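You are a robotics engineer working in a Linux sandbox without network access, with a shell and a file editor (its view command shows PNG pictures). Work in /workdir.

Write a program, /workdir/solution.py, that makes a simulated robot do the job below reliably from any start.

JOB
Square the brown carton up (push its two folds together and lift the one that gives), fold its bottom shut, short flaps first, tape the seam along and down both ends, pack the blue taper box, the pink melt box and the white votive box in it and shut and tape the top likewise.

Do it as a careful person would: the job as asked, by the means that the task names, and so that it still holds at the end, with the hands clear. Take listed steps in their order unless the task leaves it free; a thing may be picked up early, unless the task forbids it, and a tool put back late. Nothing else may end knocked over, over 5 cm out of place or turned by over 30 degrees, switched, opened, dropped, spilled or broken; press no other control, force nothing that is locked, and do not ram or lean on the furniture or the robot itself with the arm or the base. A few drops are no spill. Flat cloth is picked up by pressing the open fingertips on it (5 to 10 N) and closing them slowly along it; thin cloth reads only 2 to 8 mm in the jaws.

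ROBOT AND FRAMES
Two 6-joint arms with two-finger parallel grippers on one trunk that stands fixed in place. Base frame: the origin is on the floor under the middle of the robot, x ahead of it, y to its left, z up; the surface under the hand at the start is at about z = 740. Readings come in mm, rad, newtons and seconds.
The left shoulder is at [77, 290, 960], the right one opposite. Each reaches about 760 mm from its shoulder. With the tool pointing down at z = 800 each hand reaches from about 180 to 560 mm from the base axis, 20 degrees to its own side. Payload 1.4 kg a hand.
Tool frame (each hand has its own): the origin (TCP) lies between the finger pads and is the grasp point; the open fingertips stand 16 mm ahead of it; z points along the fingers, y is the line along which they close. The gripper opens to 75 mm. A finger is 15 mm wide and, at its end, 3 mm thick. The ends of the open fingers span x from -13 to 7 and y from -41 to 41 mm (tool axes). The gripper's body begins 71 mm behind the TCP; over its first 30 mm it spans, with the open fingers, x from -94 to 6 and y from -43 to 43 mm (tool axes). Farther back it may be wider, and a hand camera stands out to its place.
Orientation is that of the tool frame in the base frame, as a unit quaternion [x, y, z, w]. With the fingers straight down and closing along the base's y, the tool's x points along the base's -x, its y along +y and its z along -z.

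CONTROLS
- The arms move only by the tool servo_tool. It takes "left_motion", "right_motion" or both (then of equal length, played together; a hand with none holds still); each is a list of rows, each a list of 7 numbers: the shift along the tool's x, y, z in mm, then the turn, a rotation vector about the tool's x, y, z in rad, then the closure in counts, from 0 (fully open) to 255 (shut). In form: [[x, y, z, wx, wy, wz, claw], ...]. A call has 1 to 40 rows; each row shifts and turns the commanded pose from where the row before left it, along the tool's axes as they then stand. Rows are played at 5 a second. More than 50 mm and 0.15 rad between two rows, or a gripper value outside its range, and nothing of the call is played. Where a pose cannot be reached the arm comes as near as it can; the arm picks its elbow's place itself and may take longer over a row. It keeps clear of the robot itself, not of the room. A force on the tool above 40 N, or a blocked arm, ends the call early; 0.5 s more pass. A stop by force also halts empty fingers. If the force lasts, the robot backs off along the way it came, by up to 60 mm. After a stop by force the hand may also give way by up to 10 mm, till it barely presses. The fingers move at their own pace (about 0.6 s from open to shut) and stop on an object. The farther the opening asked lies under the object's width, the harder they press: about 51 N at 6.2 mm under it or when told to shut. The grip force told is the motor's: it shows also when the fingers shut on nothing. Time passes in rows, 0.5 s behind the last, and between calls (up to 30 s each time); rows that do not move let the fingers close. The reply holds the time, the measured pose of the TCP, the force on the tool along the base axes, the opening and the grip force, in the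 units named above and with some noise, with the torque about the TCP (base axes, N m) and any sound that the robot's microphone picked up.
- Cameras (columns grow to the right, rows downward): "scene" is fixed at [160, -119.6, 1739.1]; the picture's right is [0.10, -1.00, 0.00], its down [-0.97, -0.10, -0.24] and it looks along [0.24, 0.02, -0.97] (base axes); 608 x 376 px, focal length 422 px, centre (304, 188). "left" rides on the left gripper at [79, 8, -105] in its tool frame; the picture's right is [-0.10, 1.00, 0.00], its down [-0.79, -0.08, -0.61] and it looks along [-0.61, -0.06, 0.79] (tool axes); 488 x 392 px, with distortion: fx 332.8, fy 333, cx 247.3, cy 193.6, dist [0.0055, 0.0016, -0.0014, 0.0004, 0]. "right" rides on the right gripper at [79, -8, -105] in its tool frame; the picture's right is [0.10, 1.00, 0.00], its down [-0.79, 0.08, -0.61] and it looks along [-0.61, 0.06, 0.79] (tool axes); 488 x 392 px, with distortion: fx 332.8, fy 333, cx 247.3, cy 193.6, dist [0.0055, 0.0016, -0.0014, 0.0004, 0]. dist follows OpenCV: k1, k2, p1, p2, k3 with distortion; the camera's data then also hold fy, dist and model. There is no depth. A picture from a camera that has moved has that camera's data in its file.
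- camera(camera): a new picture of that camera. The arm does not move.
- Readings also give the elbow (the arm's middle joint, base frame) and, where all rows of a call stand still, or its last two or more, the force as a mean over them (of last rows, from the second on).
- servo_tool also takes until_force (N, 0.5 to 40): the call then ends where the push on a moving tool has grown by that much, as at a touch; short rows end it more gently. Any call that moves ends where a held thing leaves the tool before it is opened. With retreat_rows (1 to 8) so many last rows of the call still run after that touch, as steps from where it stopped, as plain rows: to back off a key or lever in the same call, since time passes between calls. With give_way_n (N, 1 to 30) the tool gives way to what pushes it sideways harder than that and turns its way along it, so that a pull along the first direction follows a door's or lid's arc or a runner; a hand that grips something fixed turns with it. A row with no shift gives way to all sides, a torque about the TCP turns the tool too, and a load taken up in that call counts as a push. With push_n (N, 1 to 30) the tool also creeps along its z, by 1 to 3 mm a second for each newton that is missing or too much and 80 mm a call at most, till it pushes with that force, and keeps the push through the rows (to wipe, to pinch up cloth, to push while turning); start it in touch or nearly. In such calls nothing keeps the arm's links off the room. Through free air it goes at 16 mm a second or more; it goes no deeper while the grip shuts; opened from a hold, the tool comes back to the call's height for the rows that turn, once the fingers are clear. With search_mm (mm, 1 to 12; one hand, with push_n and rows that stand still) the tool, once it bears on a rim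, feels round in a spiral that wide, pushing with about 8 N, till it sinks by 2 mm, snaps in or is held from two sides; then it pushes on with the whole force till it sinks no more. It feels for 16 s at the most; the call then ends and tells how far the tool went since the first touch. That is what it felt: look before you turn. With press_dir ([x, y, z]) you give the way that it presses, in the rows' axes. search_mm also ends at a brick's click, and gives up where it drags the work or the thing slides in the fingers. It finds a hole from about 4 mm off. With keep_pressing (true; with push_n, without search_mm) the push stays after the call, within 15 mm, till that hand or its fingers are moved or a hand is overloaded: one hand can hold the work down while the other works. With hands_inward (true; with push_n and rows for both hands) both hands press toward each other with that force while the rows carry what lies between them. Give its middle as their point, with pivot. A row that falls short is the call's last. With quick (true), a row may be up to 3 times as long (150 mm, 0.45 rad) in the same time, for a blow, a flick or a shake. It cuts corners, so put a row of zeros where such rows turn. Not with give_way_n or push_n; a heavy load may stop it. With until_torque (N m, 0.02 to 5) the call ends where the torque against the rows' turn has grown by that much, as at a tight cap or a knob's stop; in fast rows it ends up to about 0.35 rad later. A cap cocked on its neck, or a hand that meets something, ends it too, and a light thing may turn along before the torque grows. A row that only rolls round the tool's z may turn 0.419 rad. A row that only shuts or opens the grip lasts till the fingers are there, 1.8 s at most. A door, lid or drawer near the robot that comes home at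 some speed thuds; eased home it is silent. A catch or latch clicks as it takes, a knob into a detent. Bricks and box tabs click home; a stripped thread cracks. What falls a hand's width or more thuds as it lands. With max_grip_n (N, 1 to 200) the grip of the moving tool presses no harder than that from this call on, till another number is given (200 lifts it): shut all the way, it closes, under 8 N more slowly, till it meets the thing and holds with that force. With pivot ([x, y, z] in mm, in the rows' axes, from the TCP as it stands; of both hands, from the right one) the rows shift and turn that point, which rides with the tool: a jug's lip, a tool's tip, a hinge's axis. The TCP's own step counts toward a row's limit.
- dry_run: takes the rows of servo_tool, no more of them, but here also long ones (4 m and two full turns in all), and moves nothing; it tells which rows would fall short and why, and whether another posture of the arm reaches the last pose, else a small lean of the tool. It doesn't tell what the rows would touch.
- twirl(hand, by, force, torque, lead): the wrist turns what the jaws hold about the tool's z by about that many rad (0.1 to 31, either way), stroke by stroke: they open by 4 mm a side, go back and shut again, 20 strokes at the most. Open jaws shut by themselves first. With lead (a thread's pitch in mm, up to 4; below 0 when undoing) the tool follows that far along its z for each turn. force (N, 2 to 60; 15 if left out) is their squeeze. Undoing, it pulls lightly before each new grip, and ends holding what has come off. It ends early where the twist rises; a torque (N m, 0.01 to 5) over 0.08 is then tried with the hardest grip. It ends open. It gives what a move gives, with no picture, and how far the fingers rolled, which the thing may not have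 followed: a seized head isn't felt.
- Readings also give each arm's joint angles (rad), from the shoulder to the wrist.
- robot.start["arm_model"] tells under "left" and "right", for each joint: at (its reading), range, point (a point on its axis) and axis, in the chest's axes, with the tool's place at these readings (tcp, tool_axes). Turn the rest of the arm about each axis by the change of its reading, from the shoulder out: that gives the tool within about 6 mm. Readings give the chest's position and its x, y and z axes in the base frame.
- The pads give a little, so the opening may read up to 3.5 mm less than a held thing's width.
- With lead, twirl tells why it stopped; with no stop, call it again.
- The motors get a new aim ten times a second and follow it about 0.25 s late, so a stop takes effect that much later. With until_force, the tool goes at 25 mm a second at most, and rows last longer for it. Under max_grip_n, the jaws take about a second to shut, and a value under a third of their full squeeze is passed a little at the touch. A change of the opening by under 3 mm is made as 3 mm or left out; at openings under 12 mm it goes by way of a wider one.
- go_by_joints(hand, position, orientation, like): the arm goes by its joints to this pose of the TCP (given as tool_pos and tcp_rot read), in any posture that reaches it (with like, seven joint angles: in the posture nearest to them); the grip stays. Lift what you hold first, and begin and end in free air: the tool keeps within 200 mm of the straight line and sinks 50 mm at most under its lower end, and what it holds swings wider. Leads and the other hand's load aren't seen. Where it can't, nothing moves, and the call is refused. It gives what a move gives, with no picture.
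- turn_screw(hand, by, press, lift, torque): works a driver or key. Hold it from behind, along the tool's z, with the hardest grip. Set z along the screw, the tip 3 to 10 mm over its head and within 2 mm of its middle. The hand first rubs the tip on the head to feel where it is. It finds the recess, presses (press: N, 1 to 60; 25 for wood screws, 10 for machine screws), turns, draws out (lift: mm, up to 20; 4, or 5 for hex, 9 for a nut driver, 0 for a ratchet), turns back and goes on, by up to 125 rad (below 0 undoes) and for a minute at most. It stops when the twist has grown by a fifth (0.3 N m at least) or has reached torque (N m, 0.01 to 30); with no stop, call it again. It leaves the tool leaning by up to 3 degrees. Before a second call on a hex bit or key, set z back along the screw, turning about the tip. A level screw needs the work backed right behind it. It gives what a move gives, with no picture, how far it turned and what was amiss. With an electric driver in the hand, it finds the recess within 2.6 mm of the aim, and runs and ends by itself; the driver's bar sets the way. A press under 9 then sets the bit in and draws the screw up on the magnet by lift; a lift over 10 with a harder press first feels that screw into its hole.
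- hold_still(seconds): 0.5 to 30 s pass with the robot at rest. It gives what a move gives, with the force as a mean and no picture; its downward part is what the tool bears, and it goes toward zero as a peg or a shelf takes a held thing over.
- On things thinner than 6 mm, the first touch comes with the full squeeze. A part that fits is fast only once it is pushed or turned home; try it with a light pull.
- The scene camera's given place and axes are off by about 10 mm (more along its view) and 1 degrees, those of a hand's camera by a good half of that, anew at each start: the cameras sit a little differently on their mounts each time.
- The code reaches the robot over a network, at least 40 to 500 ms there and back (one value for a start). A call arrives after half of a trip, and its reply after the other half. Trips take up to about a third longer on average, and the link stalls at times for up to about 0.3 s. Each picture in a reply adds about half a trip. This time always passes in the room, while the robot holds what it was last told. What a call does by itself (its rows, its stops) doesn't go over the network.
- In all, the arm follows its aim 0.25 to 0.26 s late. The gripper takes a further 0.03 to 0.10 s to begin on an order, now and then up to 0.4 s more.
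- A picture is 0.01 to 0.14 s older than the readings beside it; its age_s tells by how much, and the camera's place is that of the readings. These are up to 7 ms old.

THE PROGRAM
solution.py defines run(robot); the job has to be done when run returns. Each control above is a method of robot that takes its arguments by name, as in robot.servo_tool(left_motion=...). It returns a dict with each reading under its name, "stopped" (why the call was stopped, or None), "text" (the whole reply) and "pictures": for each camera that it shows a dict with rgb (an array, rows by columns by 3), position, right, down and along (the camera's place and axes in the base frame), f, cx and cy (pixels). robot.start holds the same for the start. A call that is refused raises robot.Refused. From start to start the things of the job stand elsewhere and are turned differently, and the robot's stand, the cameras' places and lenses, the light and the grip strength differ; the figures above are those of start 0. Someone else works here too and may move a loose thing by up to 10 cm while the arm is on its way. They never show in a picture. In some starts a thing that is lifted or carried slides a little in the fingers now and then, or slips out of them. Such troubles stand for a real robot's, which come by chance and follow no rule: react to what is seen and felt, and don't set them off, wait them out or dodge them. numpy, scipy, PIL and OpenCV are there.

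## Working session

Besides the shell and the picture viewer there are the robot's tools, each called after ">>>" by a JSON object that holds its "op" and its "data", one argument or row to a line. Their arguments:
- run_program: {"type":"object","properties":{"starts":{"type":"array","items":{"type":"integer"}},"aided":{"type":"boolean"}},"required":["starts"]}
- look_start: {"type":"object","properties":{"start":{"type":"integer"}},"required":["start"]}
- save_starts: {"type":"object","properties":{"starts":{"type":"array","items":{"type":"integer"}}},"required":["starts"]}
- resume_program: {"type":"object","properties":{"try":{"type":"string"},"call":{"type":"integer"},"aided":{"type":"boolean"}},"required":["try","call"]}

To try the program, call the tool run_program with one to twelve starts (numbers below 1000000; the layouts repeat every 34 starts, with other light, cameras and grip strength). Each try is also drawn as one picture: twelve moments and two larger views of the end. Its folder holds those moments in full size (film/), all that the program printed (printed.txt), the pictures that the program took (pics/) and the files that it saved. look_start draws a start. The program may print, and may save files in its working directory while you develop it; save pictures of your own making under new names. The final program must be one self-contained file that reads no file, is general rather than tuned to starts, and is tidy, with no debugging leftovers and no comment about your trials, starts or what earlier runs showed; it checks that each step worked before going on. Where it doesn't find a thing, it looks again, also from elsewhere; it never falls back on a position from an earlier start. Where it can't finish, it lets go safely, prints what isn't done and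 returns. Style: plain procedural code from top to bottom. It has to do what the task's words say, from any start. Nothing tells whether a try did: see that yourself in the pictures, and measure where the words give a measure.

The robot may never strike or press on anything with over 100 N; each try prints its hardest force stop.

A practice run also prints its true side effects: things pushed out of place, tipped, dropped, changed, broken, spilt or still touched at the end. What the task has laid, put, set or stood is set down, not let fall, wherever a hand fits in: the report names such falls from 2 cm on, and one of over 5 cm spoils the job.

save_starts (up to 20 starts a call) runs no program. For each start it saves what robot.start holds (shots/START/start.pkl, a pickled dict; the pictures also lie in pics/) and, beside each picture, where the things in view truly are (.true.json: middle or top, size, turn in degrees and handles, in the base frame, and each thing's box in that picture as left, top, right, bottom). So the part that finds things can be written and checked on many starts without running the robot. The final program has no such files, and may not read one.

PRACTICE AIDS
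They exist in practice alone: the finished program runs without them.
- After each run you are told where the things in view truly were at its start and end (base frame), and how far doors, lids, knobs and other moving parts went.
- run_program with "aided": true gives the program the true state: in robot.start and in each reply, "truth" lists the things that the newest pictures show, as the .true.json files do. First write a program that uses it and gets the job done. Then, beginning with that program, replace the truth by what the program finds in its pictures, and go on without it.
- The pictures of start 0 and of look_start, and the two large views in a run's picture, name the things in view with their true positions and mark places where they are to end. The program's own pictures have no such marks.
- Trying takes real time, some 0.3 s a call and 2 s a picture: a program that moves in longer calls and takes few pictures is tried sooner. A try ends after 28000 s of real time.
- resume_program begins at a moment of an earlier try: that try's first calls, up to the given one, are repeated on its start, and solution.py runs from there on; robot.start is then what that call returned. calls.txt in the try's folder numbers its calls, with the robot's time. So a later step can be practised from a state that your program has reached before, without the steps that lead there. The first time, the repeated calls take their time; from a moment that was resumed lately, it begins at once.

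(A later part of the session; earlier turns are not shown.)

```bash
cd /workdir && cat src/a_motion.py
```

```text
"""Squares up a carton, tapes its bottom, packs three boxes into it and tapes its top.

Lengths are in mm, angles in degrees (joint readings in rad) and forces in newtons.
"""
import math
from contextlib import suppress
from functools import partial
from itertools import product

import cv2
import numpy as np
from scipy.optimize import least_squares
from scipy.spatial.transform import Rotation

HANDS = ('left', 'right')
X, Y, Z = np.eye(3)
TABLE = 740.0

LINK = {}   # the robot, its newest readings and what it has heard
ARM = {}    # for each hand: its kinematic model
HAND = {}   # for each hand: what it was last told and what it holds
ROOM = {}   # what has been found in the room


class Trouble(Exception):
    """A step did not work."""


def check(good, complaint):
    if not good:
        raise Trouble(complaint)


# ---------------------------------------------------------------- geometry

def vec(*values):
    return np.array(values, float)


def cos(degrees):
    return math.cos(math.radians(degrees))


def sin(degrees):
    return math.sin(math.radians(degrees))


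def norm(v):
    return float(np.linalg.norm(v))


def unit(v):
    return np.asarray(v, float) / norm(v)


def level(point):
    """The place on the table under a point."""
    return vec(point[0], point[1], TABLE)


def heading(degrees):
    return vec(cos(degrees), sin(degrees), 0)


def bearing(v):
    return math.degrees(math.atan2(v[1], v[0]))


def wrap(degrees, period=360):
    return (degrees + period / 2) % period - period / 2


def frame(z, x):
    """Axes with the given z, and with x as near the given one as it can be."""
    z = unit(z)
    x = unit(x - z * (x @ z))
    return np.column_stack([x, np.cross(z, x), z])


def matrix(turn):
    return cv2.Rodrigues(np.asarray(turn, float))[0]


def rotvec(R):
    return Rotation.from_matrix(R).as_rotvec()


def about(axis, degrees):
    return matrix(unit(axis) * math.radians(degrees))


def between(a, b, share):
    return a[0] + (b[0] - a[0]) * share, a[1] @ matrix(rotvec(a[1].T @ b[1]) * share)


def steps(a, b, shift, turn):
    """How many steps of at most this shift and turn (rad) lead from one pose to another."""
    return max(1, math.ceil(max(norm(a[0] - b[0]) / shift, norm(rotvec(a[1].T @ b[1])) / turn) - 1e-6))


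# ---------------------------------------------------------------- kinematics

JOINTS = [0, 1, 3, 4, 5, 6]
TCP = np.zeros(3)                                         # the grasp point, tool frame
TIP = vec(-3, 0, 16)                                      # middle of the fingertips, tool frame
STIFFNESS = vec(80, 80, 80, 10, 10, 10)                   # of the joints, N m / rad
FRICTION = vec(0.58, 0.78, 0.64, 0.22, 0.19, 0.16)        # of unloaded joints, N m
BINDING = vec(0.16, 0.16, 0.16, 0.03, 0.03, 0.03)         # share of a joint's load that adds to its friction
ELBOW = 0.52                                              # the least bend at which the arm still follows well, rad
SAG = 0.04                                                # share of the arm's weight that the motors leave unborne
EXACT = np.zeros(15)   # an arm's errors: of its six joints, of its base's place, of its camera's place and turn


def load_arms(start):
    chest = vec(*start['chest position'])
    for hand in HANDS:
        model = start['arm_model'][hand]
        ARM[hand] = dict(at=np.array(model['at'])[JOINTS], range=np.array(model['range'])[JOINTS],
                         points=np.array(model['point'])[JOINTS] + chest,
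                         axes=np.array([unit(a) for a in np.array(model['axis'])[JOINTS]]),
                         p=vec(*model['tcp']) + chest, R=np.array(model['tool_axes']).T, errors=EXACT)
        HAND[hand] = dict(claw=0, load=None, held=[])
        anchor(hand)


def forward(hand, q, errors=None):
    """Tool position, tool axes, joint points and joint axes where the joints read q."""
    arm = ARM[hand]
    errors = arm['errors'] if errors is None else errors
    R, shift, points, axes = np.eye(3), errors[6:9], [], []
    for point, axis, angle in zip(arm['points'], arm['axes'], q + np.radians(errors[:6]) - arm['at']):
        points.append(R @ point + shift)
        axes.append(R @ axis)
        R = R @ matrix(axis * angle)
        shift = points[-1] - R @ point
    return R @ arm['p'] + shift, R @ arm['R'], np.array(points), np.array(axes)


def inverse(hand, p, R, q, rounds=40):
    """Joint angles near q that reach a pose, and by how much they miss it."""
    low, high = ARM[hand]['range'].T
    for _ in range(rounds):
        now, axes_now, points, axes = forward(hand, q)
        miss = np.r_[p - now, 200 * rotvec(R @ axes_now.T)]
        if norm(miss) < 0.1:
            break
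        slope = np.vstack([np.cross(axes, now - points).T, 200 * axes.T])
        change = np.linalg.solve(slope.T @ slope + 30 * np.eye(6), slope.T @ miss)
        q = np.clip(q + change * min(1, 0.4 / np.abs(change).max()), low + 0.02, high - 0.02)
    return q, norm(miss)


def shoulder(hand):
    return ARM[hand]['points'][0]


def facing(hand, p, roll=0.0):
    """Joint angles with the arm turned toward a point and the hand pointing down."""
    turn = math.radians(bearing(p - shoulder(hand))) * ARM[hand]['axes'][0][2]
    return vec(turn, 0.4, 1.4, 1.0, math.pi / 2, roll)


def best_posture(hand, point, R, on, weights, margin):
    """Joint angles, clear of their limits, that bring the tool's point `on` to `point` in axes near R."""
    low, high = ARM[hand]['range'].T
    low, high = low + math.radians(margin), high - math.radians(margin)
    low[2] = ELBOW

    def miss(q, weigh):
        p, axes = forward(hand, q)[:2]
        return np.r_[p + axes @ on - point, weigh @ rotvec(axes @ R.T)]

    def slope(q, weigh):
        p, tool_axes, points, axes = forward(hand, q)
        return np.vstack([np.cross(axes, p + tool_axes @ on - points).T, weigh @ axes.T])

    q = facing(hand, point)
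    for scale in (60, 6):
        q = least_squares(miss, q, slope, (low, high), xtol=1e-3, ftol=1e-4, max_nfev=60, args=(scale * np.diag(weights) @ R.T,)).x
    return q


def nearest(hand, point, R, on=TIP, weights=(1, 1, 1), margin=8):
    """The axes nearest to R in which the arm brings the tool's point `on` to `point`."""
    return forward(hand, best_posture(hand, point, R, on, weights, margin))[1]


def posture(hand, p, R):
    """Joint angles that reach a pose, or None."""
    for roll in (0, -1.5, 1.5, None):
        start = best_posture(hand, p, R, TCP, (20, 20, 20), 2) if roll is None else facing(hand, p, roll)
        q, miss = inverse(hand, p, R, start, 30)
        if miss < 3:
            return q
    return None


# ---------------------------------------------------------------- motion

def call(control, **arguments):
    reply = getattr(LINK['robot'], control)(**arguments)
    if 'left_tool_pos' in reply:
        LINK['now'] = reply
    LINK['heard'] += str(reply.get('heard', ''))
    return reply


def joints(hand):
    return np.array(LINK['now'][hand + '_joint angles'])[JOINTS]


def reading(hand):
    now = LINK['now']
    return joints(hand), vec(*now[hand + '_tool_pos']), Rotation.from_quat(now[hand + '_tcp_rot']).as_matrix()


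def corrected(hand, q, p, R, errors=None):
    """Where the tool truly is at these readings."""
    read, true = forward(hand, q, EXACT), forward(hand, q, errors)
    return p + true[0] - read[0], true[1] @ read[1].T @ R


def pose(hand):
    return corrected(hand, *reading(hand))


def place(hand, on=TIP):
    p, R = pose(hand)
    return p + R @ on


def opening(hand):
    return LINK['now'][hand + '_gripper_width']


def claw(gap):
    return round(255 * (1 - gap / 75))


def way(point, R, force=None, gap=None, on=TIP):
    """A waypoint: the tool's point `on` lies at `point` and pushes with `force`, the jaws `gap` apart."""
    return point - R @ on, R, None if gap is None else claw(gap), None if force is None else (force, on)


def leads(hand, q, push):
    """How far the soft joints have to be led to bear their load and to push, and how much farther to move."""
    p, R, points, axes = forward(hand, q)
    weight, torque = np.zeros(6), np.zeros(6)
    for last, middle, force in ((2, points[1:3].mean(axis=0), 13), (3, points[2:4].mean(axis=0), 10),
                                (6, p + R @ vec(-35, 0, -140), 15)):
        weight[:last] += np.cross(axes, middle - points)[:last, 2] * force / 1000
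    for burden in (HAND[hand]['load'], push):
        if burden is not None:
            torque += np.cross(axes, p + R @ burden[1] - points) @ burden[0] / 1000
    return (torque + SAG * weight) / STIFFNESS, (FRICTION + BINDING * np.abs(weight + torque)) / STIFFNESS


def anchor(hand):
    """Makes the pose that the arm reads its commanded pose, from which all later rows count."""
    q, p, R = reading(hand)
    with suppress(LINK['robot'].Refused):
        call('go_by_joints', hand=hand, position=p.tolist(), orientation=Rotation.from_matrix(R).as_quat().tolist(),
             like=LINK['now'][hand + '_joint angles'])
    HAND[hand].update(told=q, aim=(p, R), push=None)
    adopt(hand)


def adopt(hand, normals=(), on=TIP):
    """Lets the next move start from where the hand has got to, so that it makes up what is missing.

    Along the normals of what the point `on` presses against, the goal stays, and so does the force.
    """
    state = HAND[hand]
    p, R = pose(hand)
    for normal in normals:
        p = p + normal * (normal @ (state['goal'][0] + state['goal'][1] @ on - p - R @ on))
    q = inverse(hand, p, R, joints(hand))[0]
    lead, friction = leads(hand, q, state['push'])
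    trail = np.clip((state['told'] - q - lead) / friction, -1, 1)
    state.update(goal=(p, R), q=q, trail=trail, extra=state['told'] - q - lead - friction * trail)


def blend(a, b, share):
    if a is None and b is None:
        return None
    a, b = a or (0 * b[0], b[1]), b or (0 * a[0], a[1])
    return a[0] + (b[0] - a[0]) * share, a[1] + (b[1] - a[1]) * share


def advance(hand, last, goal, **changes):
    """The state in which the hand is at a goal near the last one."""
    q, miss = inverse(hand, *goal, last['q'])
    check(miss < 20, 'a pose is out of reach')
    state = dict(last, goal=goal, q=q, trail=np.clip(last['trail'] + (q - last['q']) / 0.002, -1, 1), **changes)
    lead, friction = leads(hand, q, state['push'])
    low, high = ARM[hand]['range'].T
    told = np.clip(q + lead + friction * state['trail'] + state['extra'], low + 0.005, high - 0.005)
    return dict(state, told=told, aim=forward(hand, told, EXACT)[:2])


def plan(ways, shift, turn, swing, free):
    """The states that the hands pass through, one for each row."""
    states = {hand: [dict(HAND[hand])] for hand in ways}
    for index in range(len(next(iter(ways.values())))):
        starts = {hand: states[hand][-1] for hand in ways}
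        ends = {hand: (*ways[hand][index], None, None)[:4] for hand in ways}
        count = max(steps(starts[hand]['goal'], ends[hand], shift, turn) for hand in ways)
        if swing:
            arcs = {hand: posture(hand, *ends[hand][:2]) for hand in ways}
            check(all(q is not None for q in arcs.values()), 'a pose is out of reach')
            count = max(count, *(int(np.abs(arcs[hand] - starts[hand]['q']).max() / (1.3 * turn)) for hand in ways))
        for share in np.arange(1, count + 1) / count:
            news = {}
            for hand in ways:
                start, (_, _, jaws, push) = starts[hand], ends[hand]
                if swing:
                    goal = forward(hand, start['q'] + (arcs[hand] - start['q']) * share)[:2]
                else:
                    goal = between(start['goal'], ends[hand], share)
                news[hand] = advance(hand, states[hand][-1], goal, push=blend(start['push'], push, share),
                                     extra=start['extra'] * (1 - share * free), claw=start['claw'] if jaws is None else jaws)
            parts = max(steps(states[hand][-1]['aim'], news[hand]['aim'], 48, 0.145) for hand in ways)
            for hand, new in news.items():
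                aim = states[hand][-1]['aim']
                states[hand] += [dict(new, aim=between(aim, new['aim'], (k + 1) / parts)) for k in range(parts)]
    return states


def row(a, b, jaws):
    return [*(a[1].T @ (b[0] - a[0])).tolist(), *rotvec(a[1].T @ b[1]).tolist(), jaws]


def servo(**arguments):
    reply = call('servo_tool', **arguments)
    if reply['stopped'] or 'out of reach' in reply['text']:
        for hand in HANDS:
            anchor(hand)
        raise Trouble(reply['stopped'] or 'a move fell short')


def play(ways, shift=30, turn=0.11, rest=1, swing=False, free=False, **options):
    """Plays each hand's waypoints, in straight lines or (swing) by the joints, and rests for some rows."""
    states = plan(ways, shift, turn, swing, free)
    for hand in ways:
        states[hand] += states[hand][-1:] * rest
    for first in range(0, len(states[hand]) - 1, 40):
        rows = {}
        for hand in ways:
            part = states[hand][first:first + 41]
            rows[hand + '_motion'] = [row(a['aim'], b['aim'], b['claw']) for a, b in zip(part, part[1:])]
            HAND[hand] = dict(part[-1])
        servo(**rows, **options)


def press_on(ways, **options):
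    """Like play, but from where the hands are: what holds them up meets more force with every call."""
    for hand in ways:
        adopt(hand)
    play(ways, **options)


def move(ways, **options):
    """Like play, but through free air: it drops the force that was built up before."""
    press_on(ways, free=True, **options)


def grip(hand, gap, force=200):
    """Works the jaws in place and gives their opening."""
    HAND[hand]['claw'] = claw(gap)
    servo(**{hand + '_motion': [[0] * 6 + [claw(gap)]] * 3}, max_grip_n=force)
    return opening(hand)


def let_go(hand, gap):
    HAND[hand].update(load=None, held=[])
    grip(hand, gap)


def lift_off(hand, rise):
    """Raises the hand straight up."""
    point, R = place(hand), pose(hand)[1]
    move({hand: [way(point + Z * up, nearest(hand, point + Z * up, R)) for up in (rise / 3, rise * 2 / 3, rise)]})


# ---------------------------------------------------------------- ways through free air

FINGER = [(-3, 0, 8, 10), (-15, 3, -20, 22), (-15, 12, -55, 25), (-50, 12, -60, 25), (-80, 15, -62, 20)]
PALM = [(-44, 0, -110, 45), (-44, 0, -170, 45), (40, 0, -120, 12), (93, 0, -118, 22)]


def balls(hand, q, gap=None):
    """Middles and radii of balls that fill the hand, what it holds and the arm."""
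    p, R, points, _ = forward(hand, q)
    half = (75 * (1 - HAND[hand]['claw'] / 255) if gap is None else gap) / 2
    fingers = [(x, side * (half + y), z, r) for side in (-1, 1) for x, y, z, r in FINGER]
    tool = np.array(fingers + PALM + HAND[hand]['held'], float)
    links = [points[k] + (points[k + 1] - points[k]) * share for k in (1, 2) for share in (0.3, 0.55, 0.8, 1)]
    return np.vstack([p + tool[:, :3] @ R.T, links, points[4]]), np.r_[tool[:, 3], [45] * 9]


def clearance(hand, q, gap=None):
    """How far the arm stays from the table, the other arm, the robot's shelf and the carton."""
    middles, radii = balls(hand, q, gap)
    other = HANDS[hand == 'left']
    others, sizes = balls(other, HAND[other]['q'])
    room = np.minimum(middles[:, 2] - TABLE, (np.linalg.norm(middles[:, None] - others, axis=2) - sizes - 20).min(axis=1))
    for middle, along, half, top in [(vec(60, 0, 0), X, (100, 500), 870), *ROOM.get('blocks', [])]:
        offset = middles - middle
        out = np.column_stack([np.abs(offset @ along) - half[0], np.abs(offset @ np.cross(Z, along)) - half[1],
                               middles[:, 2] - top])
        room = np.minimum(room, np.linalg.norm(np.maximum(out, 0), axis=1) + np.minimum(out.max(axis=1), 0))
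    return (room - radii).min()


def raised(hand, q, rise):
    """Joint angles that hold the tool higher up, turned as little as may be."""
    p, R = forward(hand, q)[:2]
    up, miss = inverse(hand, p + Z * rise, R, q, 15)
    if miss < 1 and up[2] > min(q[2], 0.6) - 0.01 and abs(up[3]) < max(1.42, abs(q[3]) + 0.01):
        return up
    up = q.copy()
    for _ in range(12):
        now, _, points, axes = forward(hand, up)
        slope = np.cross(axes, now - points).T[:, :3]
        up[:3] += 0.7 * np.linalg.solve(slope.T @ slope + 100 * np.eye(3), slope.T @ (p + Z * rise - now))
        up[2] = max(up[2], min(q[2], 0.6))
    low, high = ARM[hand]['range'].T
    return np.clip(up, low + 0.05, high - 0.05)


def free_rises(hand, q):
    """The postures straight above q, by their rise, from the first that is clear of everything."""
    above = {rise: raised(hand, q, rise) for rise in range(0, 281, 40)}
    room = {rise: min(clearance(hand, up), 5) for rise, up in above.items()}
    return {rise: up for rise, up in above.items() if rise >= max(room, key=room.get)}


def route(hand, end):
    """Waypoints that lead up, over and down to a pose."""
    first, last = joints(hand), posture(hand, *end[:2])
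    check(last is not None, 'a pose is out of reach')
    ups, downs = (free_rises(hand, q) for q in (first, last))
    spare = [clearance(hand, q) - 3 for q in (first, last)]
    low = [forward(hand, q)[0][2] - 3 for q in (first, last)]
    best = None
    for up, down in sorted(((a, b) for a in ups for b in downs), key=sum):
        worst = 0
        for share in np.linspace(0, 1, 17):
            q = ups[up] + (downs[down] - ups[up]) * share
            need = min(25, spare[0] + 100 * share + up, spare[1] + 100 * (1 - share) + down)
            height = min(TABLE + 130, low[0] + 900 * share + up, low[1] + 900 * (1 - share) + down)
            worst = min(worst, clearance(hand, q) - need, forward(hand, q)[0][2] - height)
            if best is not None and worst <= best[0]:
                break
        if best is None or worst > best[0]:
            best = worst, [forward(hand, q)[:2] for q, rise in ((ups[up], up), (downs[down], down)) if rise]
        if worst >= 0:
            break
    return best[1] + [end]


def travel(hand, end):
    """Goes through free air to a waypoint."""
    path = route(hand, end)
    try:
        move({hand: path}, swing=True)
    except Trouble:
        check(HAND[hand]['load'] is None, 'the %s hand was held up with its load' % hand)
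        park(hand)
        move({hand: route(hand, end)}, swing=True)


def park(*hands):
    """Turns the arms aside, out of the scene camera's view of the table."""
    ways = {}
    for hand in hands or HANDS:
        out = heading(90 if hand == 'left' else -100)
        end = level(shoulder(hand)) + out * 290 + Z * 300, frame(out * sin(20) - Z * cos(20), -out)
        if norm(pose(hand)[0] - end[0]) > 40:
            ways[hand] = route(hand, end)
    count = max(map(len, ways.values()), default=0)
    if ways:
        move({hand: path + path[-1:] * (count - len(path)) for hand, path in ways.items()}, shift=45, turn=0.13, rest=0, swing=True)
```

```bash
cd /workdir && sed -n 1,270p src/c_steps.py
```

```text
# ---------------------------------------------------------------- the flat carton

def drag_flat(flat, middle, yaw):
    """Slides the flat carton with a fingertip of each hand pressing on it."""
    def spot(hand, share):
        turned = flat['yaw'] + wrap(yaw - flat['yaw']) * share
        return flat['middle'] + (middle - flat['middle']) * share + about(Z, turned) @ spots[hand]

    def touch(hand, share, height, force=None, offset=0):
        point = spot(hand, share) + Z * height + offset
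        out = heading(bearing(point - shoulder(hand)))
        return way(point, nearest(hand, point, frame(-Z, -out)), force, 0)

    halfway = about(Z, -(flat['yaw'] + wrap(yaw - flat['yaw']) / 2))
    nearer = np.clip(min(flat['middle'][0], middle[0]) - 370, 0, 50)
    spots = {hand: np.clip(halfway @ vec(-nearer, side, 0), (-150, -100, 0), (150, 100, 0)) for hand, side in zip(HANDS, (125, -125))}
    for hand in HANDS:
        travel(hand, touch(hand, 0, 50))
    move({hand: [touch(hand, 0, 14)] for hand in HANDS})
    play({hand: [touch(hand, 0, 9, -Z * 3), touch(hand, 0, 9, -Z * 8)] for hand in HANDS}, shift=5)
    lag = {hand: level(place(hand)) - level(spot(hand, 0)) for hand in HANDS}
    for shares in ((0.25, 0.5), (0.75, 1), (1,), (1,)):
        missing = {hand: level(spot(hand, shares[-1]) + lag[hand]) - level(place(hand)) for hand in HANDS}
        if shares == (1,) and max(map(norm, missing.values())) < 8:
            break
        for hand in HANDS:
            adopt(hand, [Z])
        play({hand: [touch(hand, share, 9, unit(missing[hand]) * 2.5 - Z * 8, lag[hand]) for share in shares]
              for hand in HANDS}, shift=12)
    for hand in HANDS:
        adopt(hand, [Z])
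    tips = {hand: place(hand) + Z * 45 for hand in HANDS}
    play({hand: [way(tips[hand], nearest(hand, tips[hand], pose(hand)[1]))] for hand in HANDS}, shift=15)


def pin_lower_layer(flat):
    """Stands the left fingertip on the lower flap, where it outreaches the upper one or that has risen from it."""
    right, ahead = heading(flat['yaw']), heading(flat['yaw'] + 90)
    tilt = 38 if flat['open'] > 17 else 30
    pin = frame(right * sin(14) - Z * cos(tilt) + ahead * sin(tilt), ahead * 0.42 - right)
    edge = flat['middle'] - right * 60 - ahead * (DEPTH / 2 + FLAP)
    if flat['open'] > 17:
        seat = edge + ahead * 13 + Z * BOARD
        travel('left', way(edge - ahead * 25 + Z * 50, pin, gap=0))
        move(dict(left=[way(edge + ahead * 6 + Z * 20, pin)]))
        play(dict(left=[way(seat, pin, -Z * force) for force in (2, 7, 14)]), shift=6)
        return seat, pin

    spot, foot = flat['middle'] - right * 50 + ahead * 45, edge - ahead * 20
    down = nearest('right', spot + Z * 75, frame(-Z - right * 0.45, right))
    travel('left', way(foot + Z * 50, pin, gap=0))
    travel('right', way(spot + Z * 75, down, gap=0))
    move(dict(left=[way(foot + Z * 14, pin)], right=[way(spot + Z * 18, down)]))
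    play(dict(left=[way(foot, pin, -Z * force) for force in (0, 4, 10)],
              right=[way(spot + Z * 9, down, -Z * force) for force in (3, 10, 19)]), shift=5)
    edge[2], height = place('left')[2], 8
    for _ in range(4):
        move(dict(left=[way(edge - ahead * back + Z * height, pin) for back in (18, 13)]), shift=6)
        press_on(dict(left=[way(edge - ahead * 7 + Z * height, pin)]), shift=3)
        play(dict(left=[way(edge + ahead * 11 + Z * height, pin)]), shift=2.5)
        seat = edge + ahead * ((place('left') - edge) @ ahead + 7) + Z * 4
        play(dict(left=[way(seat, pin, ahead * push - Z * force) for push, force in ((2, 3), (3, 7), (2.5, 13))]), shift=3)
        level_found = place('left')[2] - edge[2]
        if 1.6 < level_found < 6:
            lift_off('right', 40)
            return seat, pin
        height += -3 if level_found > 4 else 2
        move(dict(left=[way(place('left') + Z * 3 - ahead * 3, pin), way(edge - ahead * 22 + Z * 14, pin)]), shift=6)
    raise Trouble('the fingertip missed the lower flap')


def square_up(flat):
    """Holds the lower layer down with a fingertip, pushes the far fold toward the other and lifts it."""
    right, ahead = heading(flat['yaw']), heading(flat['yaw'] + 90)
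    crease = flat['middle'] + right * 35

    def fold(angle, force=0.0, out=0, up=0):
        radius = np.interp(angle, [0, 15, 45], [148, 148, 132]) + out
        lean = np.interp(angle, [0, 15, 60], [25, 25, 50])
        point = crease + right * radius * cos(angle) + Z * (radius * sin(angle) + up)
        R = frame(-right * sin(lean) - Z * cos(lean), -ahead) @ about(Z, np.interp(angle, [75, 120], [0, -35]))
        return way(point - ahead * np.interp(angle, [15, 90], [55, 62]), R, -right * force, 0)

    def hold(angle):
        return way(seat, pin, ahead * 1.5 + right * min(angle / 15, 3) - Z * min(14 + angle / 6, 19))

    seat, pin = pin_lower_layer(flat)
    foot, reached = place('left'), flat['open'] - 4 if flat['open'] > 17 else 0
    travel('right', fold(reached, out=22, up=45))
    move(dict(right=[fold(reached, out=22, up=0 if reached else 12)]))
    if not reached:
        play(dict(right=[fold(0, out=20, up=-2)]), shift=8)
        play(dict(right=[fold(0, 2, out=-4), fold(0, 4, out=-4)]), shift=6)
        crease = crease + right * ((place('right') - crease) @ right - 148)
        adopt('right', [right, Z])
        play(dict(right=[fold(*step) for step in ((0, 4.5), (4, 4.5), (8, 4.5), (16, 4))]), shift=6)
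    for stage in ((25, 35), (45, 55), (65, 75), (85, 95), (105, 115, 125), (135, 143, 150)):
        angles = [angle for angle in stage if angle > reached]
        if angles and place('left')[2] > foot[2] - 3.5 and norm(place('left') - foot) < 25:
            play(dict(right=[fold(angle, np.interp(angle, [25, 45], [3, 1.5])) for angle in angles],
                      left=[hold(angle) for angle in angles]), shift=7, rest=0)
            reached = angles[-1]
    play(dict(right=[fold(angle) for angle in np.arange(reached, reached / 3 - 1, -10)]), shift=15)
    p, R = pose('right')
    move(dict(right=[(p + right * out + Z * up, R) for out, up in ((20, 10), (40, 30), (60, 60))]), rest=0)
    p, R = pose('left')
    move(dict(left=[(p + Z * 12, R), (p + Z * 28 - ahead * 22, R), (p + Z * 90 - ahead * 28 - right * 60, R)]), rest=0)


def stand_up(flat, middle, yaw):
    """Takes the squared carton by the edge of its upper flap and stands it with that flap on top."""
    def hold(crease, azimuth, pitch, back=0, gap=None):
        down, side = heading(azimuth) * cos(pitch) - Z * sin(pitch), heading(azimuth - 90)
        fingers = down * cos(30) - side * sin(30)
        return way(crease - down * 42 + side * 15 - fingers * back, frame(fingers, side), gap=gap, on=TCP)

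    first, last, tall = flat['yaw'] + 90, yaw + 90, DEPTH + FLAP
    start = (flat['middle'] + heading(flat['yaw']) * WIDTH * (cos(flat['open']) - 0.5) - heading(first) * DEPTH / 2
             + Z * (5 + WIDTH * sin(flat['open'])))
    end = middle + Z * tall + heading(last) * (WIDTH / 2 + 2)
    travel('right', hold(start + Z * 10, first, 26, 105, 75))
    move(dict(right=[hold(start - Z * 20, first, 26, 70)]))
    move(dict(right=[hold(start - Z * 16, first, 26, 40), hold(start - Z * 8, first, 26)]))
    play(dict(right=[hold(start - Z * 4, first, 26, gap=37), hold(start, first, 26, gap=0)]), rest=4, max_grip_n=200)
    if opening('right') < 1:
        move(dict(right=[hold(start, first, 26, 105, 50)]))
        raise Trouble('the flap was missed')
    stations = (0.05, 40, 225), (0.2, 60, 248), (0.4, 85, tall + 49), (0.6, 96, tall + 24), (1, 96, tall + 14)
    play(dict(right=[hold(level(start + (end - start) * share) + Z * height, first + wrap(last - first) * share, pitch)
                     for share, pitch, height in stations]), shift=20)
    play(dict(right=[hold(end, last, 92)]), shift=8)
    grip('right', 45)
    lift_off('right', 75)


# ---------------------------------------------------------------- the standing carton

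RAMP = vec(-25, 0, -3)   # on the sloping back of the shut fingers


def sides(carton):
    """Directions toward the standing carton's near end and toward its near side."""
    return heading(carton['yaw']), heading(carton['yaw'] + 90)


def top_of(carton):
    return vec(*carton['middle'][:2], carton['rim'])


def hinge(carton, name):
    """Middle of an upper flap's crease and the way in which the flap folds."""
    along, across = sides(carton)
    sign = 1 if name.startswith('near') else -1
    if name.endswith('end'):
        return top_of(carton) + along * sign * LENGTH / 2 - Z * BOARD, -sign * heading(carton['yaw'] + carton['shear'])
    return top_of(carton) + heading(carton['yaw'] + 90 + carton['shear']) * sign * WIDTH / 2, -sign * across


def carry(carton, middle, yaw):
    """Slides the open carton to another place, holding it by its near long flap."""
    def hold(share, up=0, gap=None):
        turned = carton['yaw'] + wrap(yaw - carton['yaw']) * share
        point = top_of(carton) + (middle - carton['middle']) * share + heading(turned + 90) * (WIDTH / 2 + 2) + Z * (48 + up)
        return way(point, nearest('right', point, frame(-Z, camera * heading(turned)), TCP), gap=gap, on=TCP)

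    camera = np.sign(heading(carton['yaw'] + wrap(yaw - carton['yaw']) / 2) @ (shoulder('right') - middle))
    travel('right', hold(0, 65, 56))
    move(dict(right=[hold(0)]))
    check(grip('right', 0) > 1, 'the flap was missed')
    move(dict(right=[hold(share, 2) for share in (0.25, 0.5, 0.75, 1)]), shift=15)
    press_on(dict(right=[hold(1, 2)]))
    grip('right', 40)
    lift_off('right', 75)


def nip(point, yaw, tilt, roll, gap, out=0, force=0, lift=0):
    """Waypoints for both hands with their fingertips on the carton's long walls, on either side of a point."""
    along, ways = heading(yaw), {}
    for hand, outward in (('left', np.cross(along, Z)), ('right', np.cross(Z, along))):
        tip = point + outward * (WIDTH / 2 + BOARD + 3 + out)
        R = frame(-outward * cos(tilt) - Z * sin(tilt), Z * sin(roll) + along * cos(roll))
        ways[hand] = [way(tip, nearest(hand, tip, R, weights=(1, 1, 0.2), margin=6), Z * lift - outward * force, gap)]
    return ways


def align(carton, middle, yaw):
    """Slides and turns the closed carton between the open fingers of both hands."""
    start, end = carton['middle'] + Z * 115, middle + Z * 115
    for hand in HANDS:
        travel(hand, nip(start + Z * 25, carton['yaw'], 30, 90, 60, 40)[hand][0])
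    move(nip(start, carton['yaw'], 30, 90, 60, 12))
    for turned, shifted in ((0, 0), (0.33, 0), (0.67, 0), (1, 0.2), (1, 1)):
        play(nip(start + (end - start) * shifted, carton['yaw'] + (yaw - carton['yaw']) * turned, 30, 90, 60, 0, 5), shift=10, rest=0)
    play(nip(end, yaw, 30, 90, 60), shift=5)
    move(nip(end + Z * 10, yaw, 30, 90, 60, 40))


def turn_over(carton):
    """Nips the carton near its middle of mass, lifts it, rolls it over and sets it down."""
    def at(up, tilt, roll, out=0, force=0):
        return nip(carton['middle'] + Z * up, carton['yaw'], tilt, roll, 0, out, force, 0.7 * (up > 110 and force > 0))

    for hand in HANDS:
        travel(hand, at(140, 18, -98, 45)[hand][0])
    move(at(102, 13, -98, 10))
    for force in (2, 13):
        play(at(102, 13, -98, 0, force), shift=5)
    for step in ((135, 11, -98), (168, 9, -90), (168, 9, -45), (168, 9, 0), (160, 9, 40), (135, 10, 60), (110, 12, 66), (92, 14, 70)):
        play(at(*step, 0, 13), shift=8, turn=0.08, rest=0)
    play(at(84, 21, 72, 0, 6), shift=5)
    move(at(90, 24, 72, 12), shift=5)
    move(at(125, 26, 72, 45), shift=15)


def fold_flap(hand, carton, name):
    """Presses a standing flap over by its edge with the sloping back of the fingers, then flat with their tips."""
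    crease, inward = hinge(carton, name)
    short = name.endswith('end')
    if not short:
        crease = crease + sides(carton)[0] * 25

    def at(point, tilt, force=None, on=RAMP):
        return way(point, nearest(hand, point, frame(-Z * cos(tilt) - inward * sin(tilt), -inward), on), force, 0, on)

    def edge(angle):
        return crease + inward * (76 * sin(angle) - 2 * cos(angle)) + Z * (76 * cos(angle) + 2 * sin(angle))

    tilt = 37 if short else 33
    travel(hand, at(edge(0) - inward * 8 + Z * 34, tilt))
    move({hand: [at(edge(0) - inward * 8 + Z * 10, tilt)]})
    for angle, push, press in ((0, 1, 4), (14, 2, 8), (28, 2, 8), (42, 2, 8), (56, 1, 8), (70, 0, 9)):
        press_on({hand: [at(edge(angle), tilt, inward * push - Z * press)]}, shift=8)
    if short:
        tip, presses = vec(*place(hand)[:2], crease[2]), ((8, 5, 0, 10), (0, 11, 0, 11), (-10, 17, 0, 10), (-16, 22, 0, 8))
    else:
        tip, presses = crease + inward * 46, ((16, 6, 3, 9), (4, 12, 1.5, 11), (0, 16, 0, 12))
    for up, lean, push, press in presses:
        adopt(hand, [Z])
        play({hand: [at(tip + Z * up, tilt - lean, inward * push - Z * press, TIP)]}, shift=8)
    reached = place(hand)[2] - tip[2]
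    move({hand: [at(tip + Z * 15 - inward * 5, 20, -Z * 2, TIP), at(tip + Z * 45 - inward * 12, 20, None, TIP),
                 at(tip + Z * 105 - inward * 15, 15, None, TIP)]}, shift=10, rest=0)
    check(reached < 22, 'the flap at the %s did not give' % name)


def crease_flap(carton, name):
    """Squeezes a half-folded short flap toward the inside of its wall, so that it stays down."""
    crease, inward = hinge(carton, name)
    across = unit(np.cross(Z, inward))
    across = across * np.sign(across @ sides(carton)[1])

    def at(outer, gap, up, press=0):
        point = crease + inward * (gap / 2 - outer) + across * 42 + Z * up
        return way(point, nearest('right', point, frame(across * 0.08 - Z, across)), -Z * press, gap)

    def work(station, **options):
        """The flap springs about between the jaws, so a stop for a thing that has left them does not count."""
        for _ in range(4):
            try:
                adopt('right', [Z])
                return play(dict(right=[at(*station)]), shift=8, **options)
            except Trouble as trouble:
                check('left the tool' in str(trouble), str(trouble))

    travel('right', at(15, 58, 95))
    move(dict(right=[at(15, 58, 50)]))
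    for outer, gap, up, press in ((15, 58, 28, 2), (15, 58, 8, 6), (14, 57, -12, 7), (9, 50, -30, 6), (6, 44, -44, 4)):
        work((outer, gap, up, press))
```

```bash
cd /workdir && sed -n 271,520p src/c_steps.py
```

```text
        check(place('right')[2] < crease[2] + up + 22, 'the fingers did not get astride the wall')
    for gap in (34, 24):
        work((5, gap, -46, 3), rest=3, max_grip_n=25)
    squeezed = opening('right')
    for station in ((6, 36, -44, 2), (8, 44, -30, 1), (10, 50, -10), (12, 52, 30), (12, 52, 100)):
        work(station, rest=0, free=True)
    check(squeezed < 32, 'the flap at the %s did not give' % name)


def shove_contents(carton):
    """Spreads the fingers between the far end and the upper boxes, which moves these under the near flap."""
    crease, inward = hinge(carton, 'far end')
    across = sides(carton)[1]

    def at(inside, height, lean, gap=0, push=0):
        point = level(crease + inward * inside + across * 34) + Z * height
        R = frame(across * 0.08 - Z * cos(lean) - inward * sin(lean), across)
        return way(point, nearest('right', point, R), inward * push, gap)

    travel('right', at(45, 200, 15))
    move(dict(right=[at(30, 140, 25), at(12, 95, 28)]))
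    move(dict(right=[at(7, 70, 28), at(7, 52, 28)]))
    check(place('right')[2] < TABLE + 63, 'the fingers did not get behind the boxes')
    for step in ((16, 54, 24, 20, 1), (26, 58, 22, 45, 1), (40, 62, 20, 75, 1)):
        press_on(dict(right=[at(*step)]), shift=6, rest=2)
    move(dict(right=[at(50, 75, 10, 20), at(55, 130, 5, 0), at(55, 200, 5)]), shift=15)


def hold_shut(carton):
    """Presses both long flaps flat with the left fingers astride the seam, and keeps them so."""
    along = sides(carton)[0]
    point = top_of(carton) + along * 55
    R = frame(-along * sin(35) - Z * cos(35), along)
    travel('left', way(point + Z * 100, R, gap=75))
    move(dict(left=[way(point + Z * 60, R)]))
    for height, gap, force in ((42, 75, 4), (30, 62, 10), (18, 46, 12), (8, 40, 13), (4, 40, 15)):
        press_on(dict(left=[way(point + Z * height, R, -Z * force, gap)]), shift=8, rest=2)
    check(abs(place('left')[2] - point[2] - 4) < 14, 'the long flaps did not close')


# ---------------------------------------------------------------- the boxes

WEIGHTS = dict(blue=1.5, pink=1.2, white=1.5)


def on_box(box, grasp, up=0.0, gap=None):
    """The left fingers astride a box; the grasp gives their place along it, their height and their tilt."""
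    ahead, height, pitch = grasp
    along = heading(box['yaw'])
    point = box['middle'] + along * ahead + Z * (height + up)
    R = frame(along * sin(pitch) - Z * cos(pitch), along)
    return way(point, nearest('left', point, R, weights=(1.5, 0.5, 1.5), margin=5), gap=gap)


def within_reach(box):
    return on_box(box, (0, 10, 0), 30)[1][2, 2] < -cos(7)


def hook_box(box):
    """Draws a box nearer with the fingertips behind its far side."""
    length, width, height = SIZES[box['name']]
    base = level(shoulder('left'))
    out = unit(box['middle'] - base)
    along, across = (v * np.sign(v @ out) for v in (heading(box['yaw']), heading(box['yaw'] + 90)))
    home = unit(vec(ROOM['front'] + 100, ROOM['left'] - 170, TABLE) - box['middle'])
    if along @ home < -cos(25) and norm(box['middle'] + along * length / 2 - base) < 665:
        spot, pull = box['middle'] + along * (length / 2 + 20), -along
    else:
        spots = [box['middle'] - along * back + across * (width / 2 + 20) for back in np.linspace(0, length / 2 - 16, 5)]
        spot = min(spots, key=lambda spot: max(norm(spot - base), 705))
        pull = unit(home - across)

    def at(pulled, up):
        point = spot + pull * pulled + Z * up
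        return way(point, nearest('left', point, frame(-Z, np.cross(out, Z)), weights=(0.25, 0.25, 0.5), margin=14), gap=0)

    far = np.clip(norm(box['middle'] - base) - 465, 80, 130)
    travel('left', at(10, height + 45))
    move(dict(left=[at(0, height + 12), at(0, height - 14), at(far / 2, height - 15), at(far, height - 16),
                    at(far - 8, height + 10), at(far - 5, height + 60)]), shift=12)


def take_box(name, ahead=0, pitch=0, depth=20):
    """Picks a box up from the table and gives the grasp; it looks again and draws the box nearer as it has to."""
    length, width, height = SIZES[name]
    grasp = ahead, max(height - depth, 9), pitch
    for _ in range(12):
        box, seen = ROOM[name], None
        if within_reach(box):
            travel('left', on_box(box, (60, height + 80, 0), gap=75))
            seen = find_box(shoot('left'), name, box['middle'], 110)
        else:
            hook_box(box)
        ROOM[name] = seen or seek_box(name)
        if not seen or norm(seen['middle'] - box['middle']) > 25:
            continue
        travel('left', on_box(seen, grasp, 45, min(75, width + 22)))
        move(dict(left=[on_box(seen, grasp)]), shift=15)
        if abs(grip('left', 0, 25) - width) < 6:
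            (p, R), along = pose('left'), heading(seen['yaw'])
            inside = [(*(R.T @ (seen['middle'] + along * share * (length / 2 - 22) + Z * height / 2 - p)), 32) for share in (-1, 0, 1)]
            tip = place('left') - seen['middle']
            taken = tip @ along, tip[2], math.degrees(math.asin(R[:, 2] @ along))
            HAND['left'].update(load=(Z * WEIGHTS[name], np.array(inside[1][:3])), held=inside, taken=(seen, taken))
            move(dict(left=[on_box(seen, taken, 70)]), shift=15)
            return taken
        let_go('left', 75)
        lift_off('left', 70)
    raise Trouble('the %s box could not be picked up' % name)


def release(box):
    check(opening('left') > SIZES[box['name']][1] - 8, 'the %s box slipped out of the fingers' % box['name'])
    let_go('left', SIZES[box['name']][1] + 10)


def lay_box(box, grasp):
    travel('left', on_box(box, grasp, 60))
    move(dict(left=[on_box(box, grasp, 12), on_box(box, grasp, -1)]), shift=12)
    release(box)
    ROOM[box['name']] = box
    move(dict(left=[on_box(box, grasp, 65)]))


def lower_box(box, grasp, rim, slide):
    """Lowers the held box into the carton and slides it from there to its place."""
    start = dict(box, middle=box['middle'] - slide)
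    clear = rim + FLAP + 20 - box['middle'][2]
    travel('left', on_box(start, grasp, clear))
    for up in np.linspace(clear, 6, 4)[1:]:
        move(dict(left=[on_box(start, grasp, up)]), shift=12)
        check((place('left') - start['middle'])[2] < grasp[1] + up + 15, 'the %s box caught on something' % box['name'])
    for _ in range(4):
        if (on_box(box, grasp)[0] - pose('left')[0]) @ slide > 2.5 * norm(slide):
            press_on(dict(left=[on_box(box, grasp, 5)]), shift=6)
    move(dict(left=[on_box(box, grasp, -1)]), shift=8)
    release(box)
    move(dict(left=[on_box(box, grasp, up) for up in np.linspace(0, clear, 5)[1:]]), shift=15, rest=0)


# ---------------------------------------------------------------- the tape gun
# Its frame: origin in the roller, x along the handle toward the roller, y toward the roll of tape.

HUB = vec(-109, 62, -29)                                                      # on the table under the roll's middle
GUN = ((-280, 35, 22), (-109, 62, 60), (-50, 20, 32), (0, 0, 28))             # balls that fill it
TO_SHIFT = vec(-205, 35, 0), frame(X * sin(18) - Z * cos(18), -X)             # grasps: the tool's place and axes
TO_TAPE = vec(-210, 35, 6), frame(X * sin(20) - Z * cos(20), X)


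def on_gun(gun, grasp, back=0, up=0, gap=None):
    axes = about(Z, gun['yaw'])
    R = axes @ grasp[1]
    return way(gun['middle'] + axes @ (grasp[0] - HUB) - R[:, 2] * back + Z * up, R, gap=gap, on=TCP)


def take_gun(gun, grasp, rise):
    travel('right', on_gun(gun, grasp, 85, gap=60))
    move(dict(right=[on_gun(gun, grasp)]))
    check(abs(grip('right', 0) - 21.5) < 5, "the tape gun's handle was missed")
    inside = [(*(grasp[1].T @ (vec(x, y, 0) - grasp[0])), r) for x, y, r in GUN]
    HAND['right'].update(load=(Z * 4, np.array(inside[1][:3])), held=inside, taken=(gun, grasp))
    play(dict(right=[on_gun(gun, grasp, up=rise)]))


def lay_gun(gun, grasp):
    move(dict(right=[on_gun(gun, grasp, up=15)]))
    HAND['right'].update(load=None, held=[])
    play(dict(right=[on_gun(gun, grasp)]), shift=6)
    let_go('right', 60)
    ROOM['gun'] = gun
    move(dict(right=[on_gun(gun, grasp, 90)]))


def steady(carton):
    """Moves the left hand from the seam onto the far long flap, where it holds the carton down."""
    along, across = sides(carton)
    point, R = place('left'), pose('left')[1]
    move(dict(left=[way(point, R), way(point + Z * 25 + along * 10, R, gap=0)]), shift=10)
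    point = top_of(carton) + Z * BOARD / 2 + along * 45 - across * 58
    R = nearest('left', point, frame(-0.45 * along + 0.5 * across - 0.7 * Z, along))
    move(dict(left=[way(point + Z * 25, R), way(point + Z * 6, R)]))
    play(dict(left=[way(point, R, -Z * 4)]))
    adopt('left', [Z])
    play(dict(left=[way(point, R, -Z * force) for force in (9, 14, 18)]))


def tape_seam(carton):
    """Rolls tape up the far end, along the seam and down the near end, and cuts it. True if it ran in one piece."""
    along = sides(carton)[0]
    top = top_of(carton) + Z * BOARD / 2
    roller, deck = TO_TAPE[1].T @ -TO_TAPE[0], 12.5
    wall = LENGTH / 2 + BOARD + deck

    def at(ahead, up, slope, push=0.0, press=0.0):
        nose = -(along * cos(slope) + Z * sin(slope))
        R = frame(np.cross(nose, Z * cos(slope) - along * sin(slope)), nose) @ TO_TAPE[1]
        return way(top + along * ahead + Z * up, R, along * push - Z * press, on=roller)

    def roll(*stations):
        LINK['heard'] = ''
        for station in stations:
            adopt('right', [along, Z], roller)
            play(dict(right=[at(*station)]), shift=6, turn=0.05)
        return LINK['heard']

    def fly(*stations):
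        move(dict(right=[at(*station) for station in stations]), shift=8)

    def reached(direction):
        return (place('right', roller) - top) @ direction

    travel('right', at(-wall - 20, 45, 84))
    fly((-wall - 30, 10, 86), (-wall - 30, -55, 86))
    roll((-wall, -55, 86, 1), (-wall, -55, 86, 3.5))
    shift = along * (reached(along) + wall - 2)
    top = top + shift
    roll((-wall, -55, 86, 4.5), (-wall, -35, 86, 4.5, -1))
    legs = [roll((-wall, -18, 84, 4.5, -1))]
    for up in range(-8, 35, 7):
        if reached(along) < -wall + 10:
            legs[0] += roll((-wall, up, 80, 4, -1))
    landing = max(reached(along), -92)
    fly((reached(along), reached(Z) + 6, 78), (landing, deck + 8, 77))
    legs.append(roll((landing, deck, 76, 0, 2), (landing, deck, 76, 0, 4)))
    top = top + Z * (reached(Z) - deck)
    legs[1] += roll((landing, deck, 76, 0, 5), (-62, deck, 78, 1, 5), (-40, deck, 78, 1, 5))
    steady(carton)
    for ahead, slope in ((-15, 75), (15, 68), (45, 55), (65, 45), (78, 38)):
        legs[1] += roll((ahead, deck, slope, 0, 5))
        top = top + Z * (reached(Z) - deck + 2) * 0.7
    top = top - shift * 0.35
    for ahead in (86, 93, 99, 105):
        if reached(along) < 93:
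            legs[1] += roll((ahead, deck, 36, 0, 5))
    roll((96, deck + 3, 36))
    fly((96, deck + 6, 36), (wall + 12, deck + 4, 34), (wall + 12, -13, 34))
    legs.append(roll((wall, -13, 34, -1.5), (wall, -13, 34, -3.5)))
    top = top + along * (reached(along) - wall + 2)
    legs[2] += roll((wall, -13, 34, -4.5), (wall, -32, 34, -4.5, 1))
    roll((wall, -54, 34, -4.5, 1), (wall, -54, 48, -3), (wall + 20, -54, 50))
    fly((wall + 20, 50, 50))
    move(dict(right=[at(wall + 45, 50, 50), at(wall + 45, 150, 50)]), shift=15)
    lift_off('left', 60)
    return all('rip' in heard and 'snap' not in heard for heard in legs)
```

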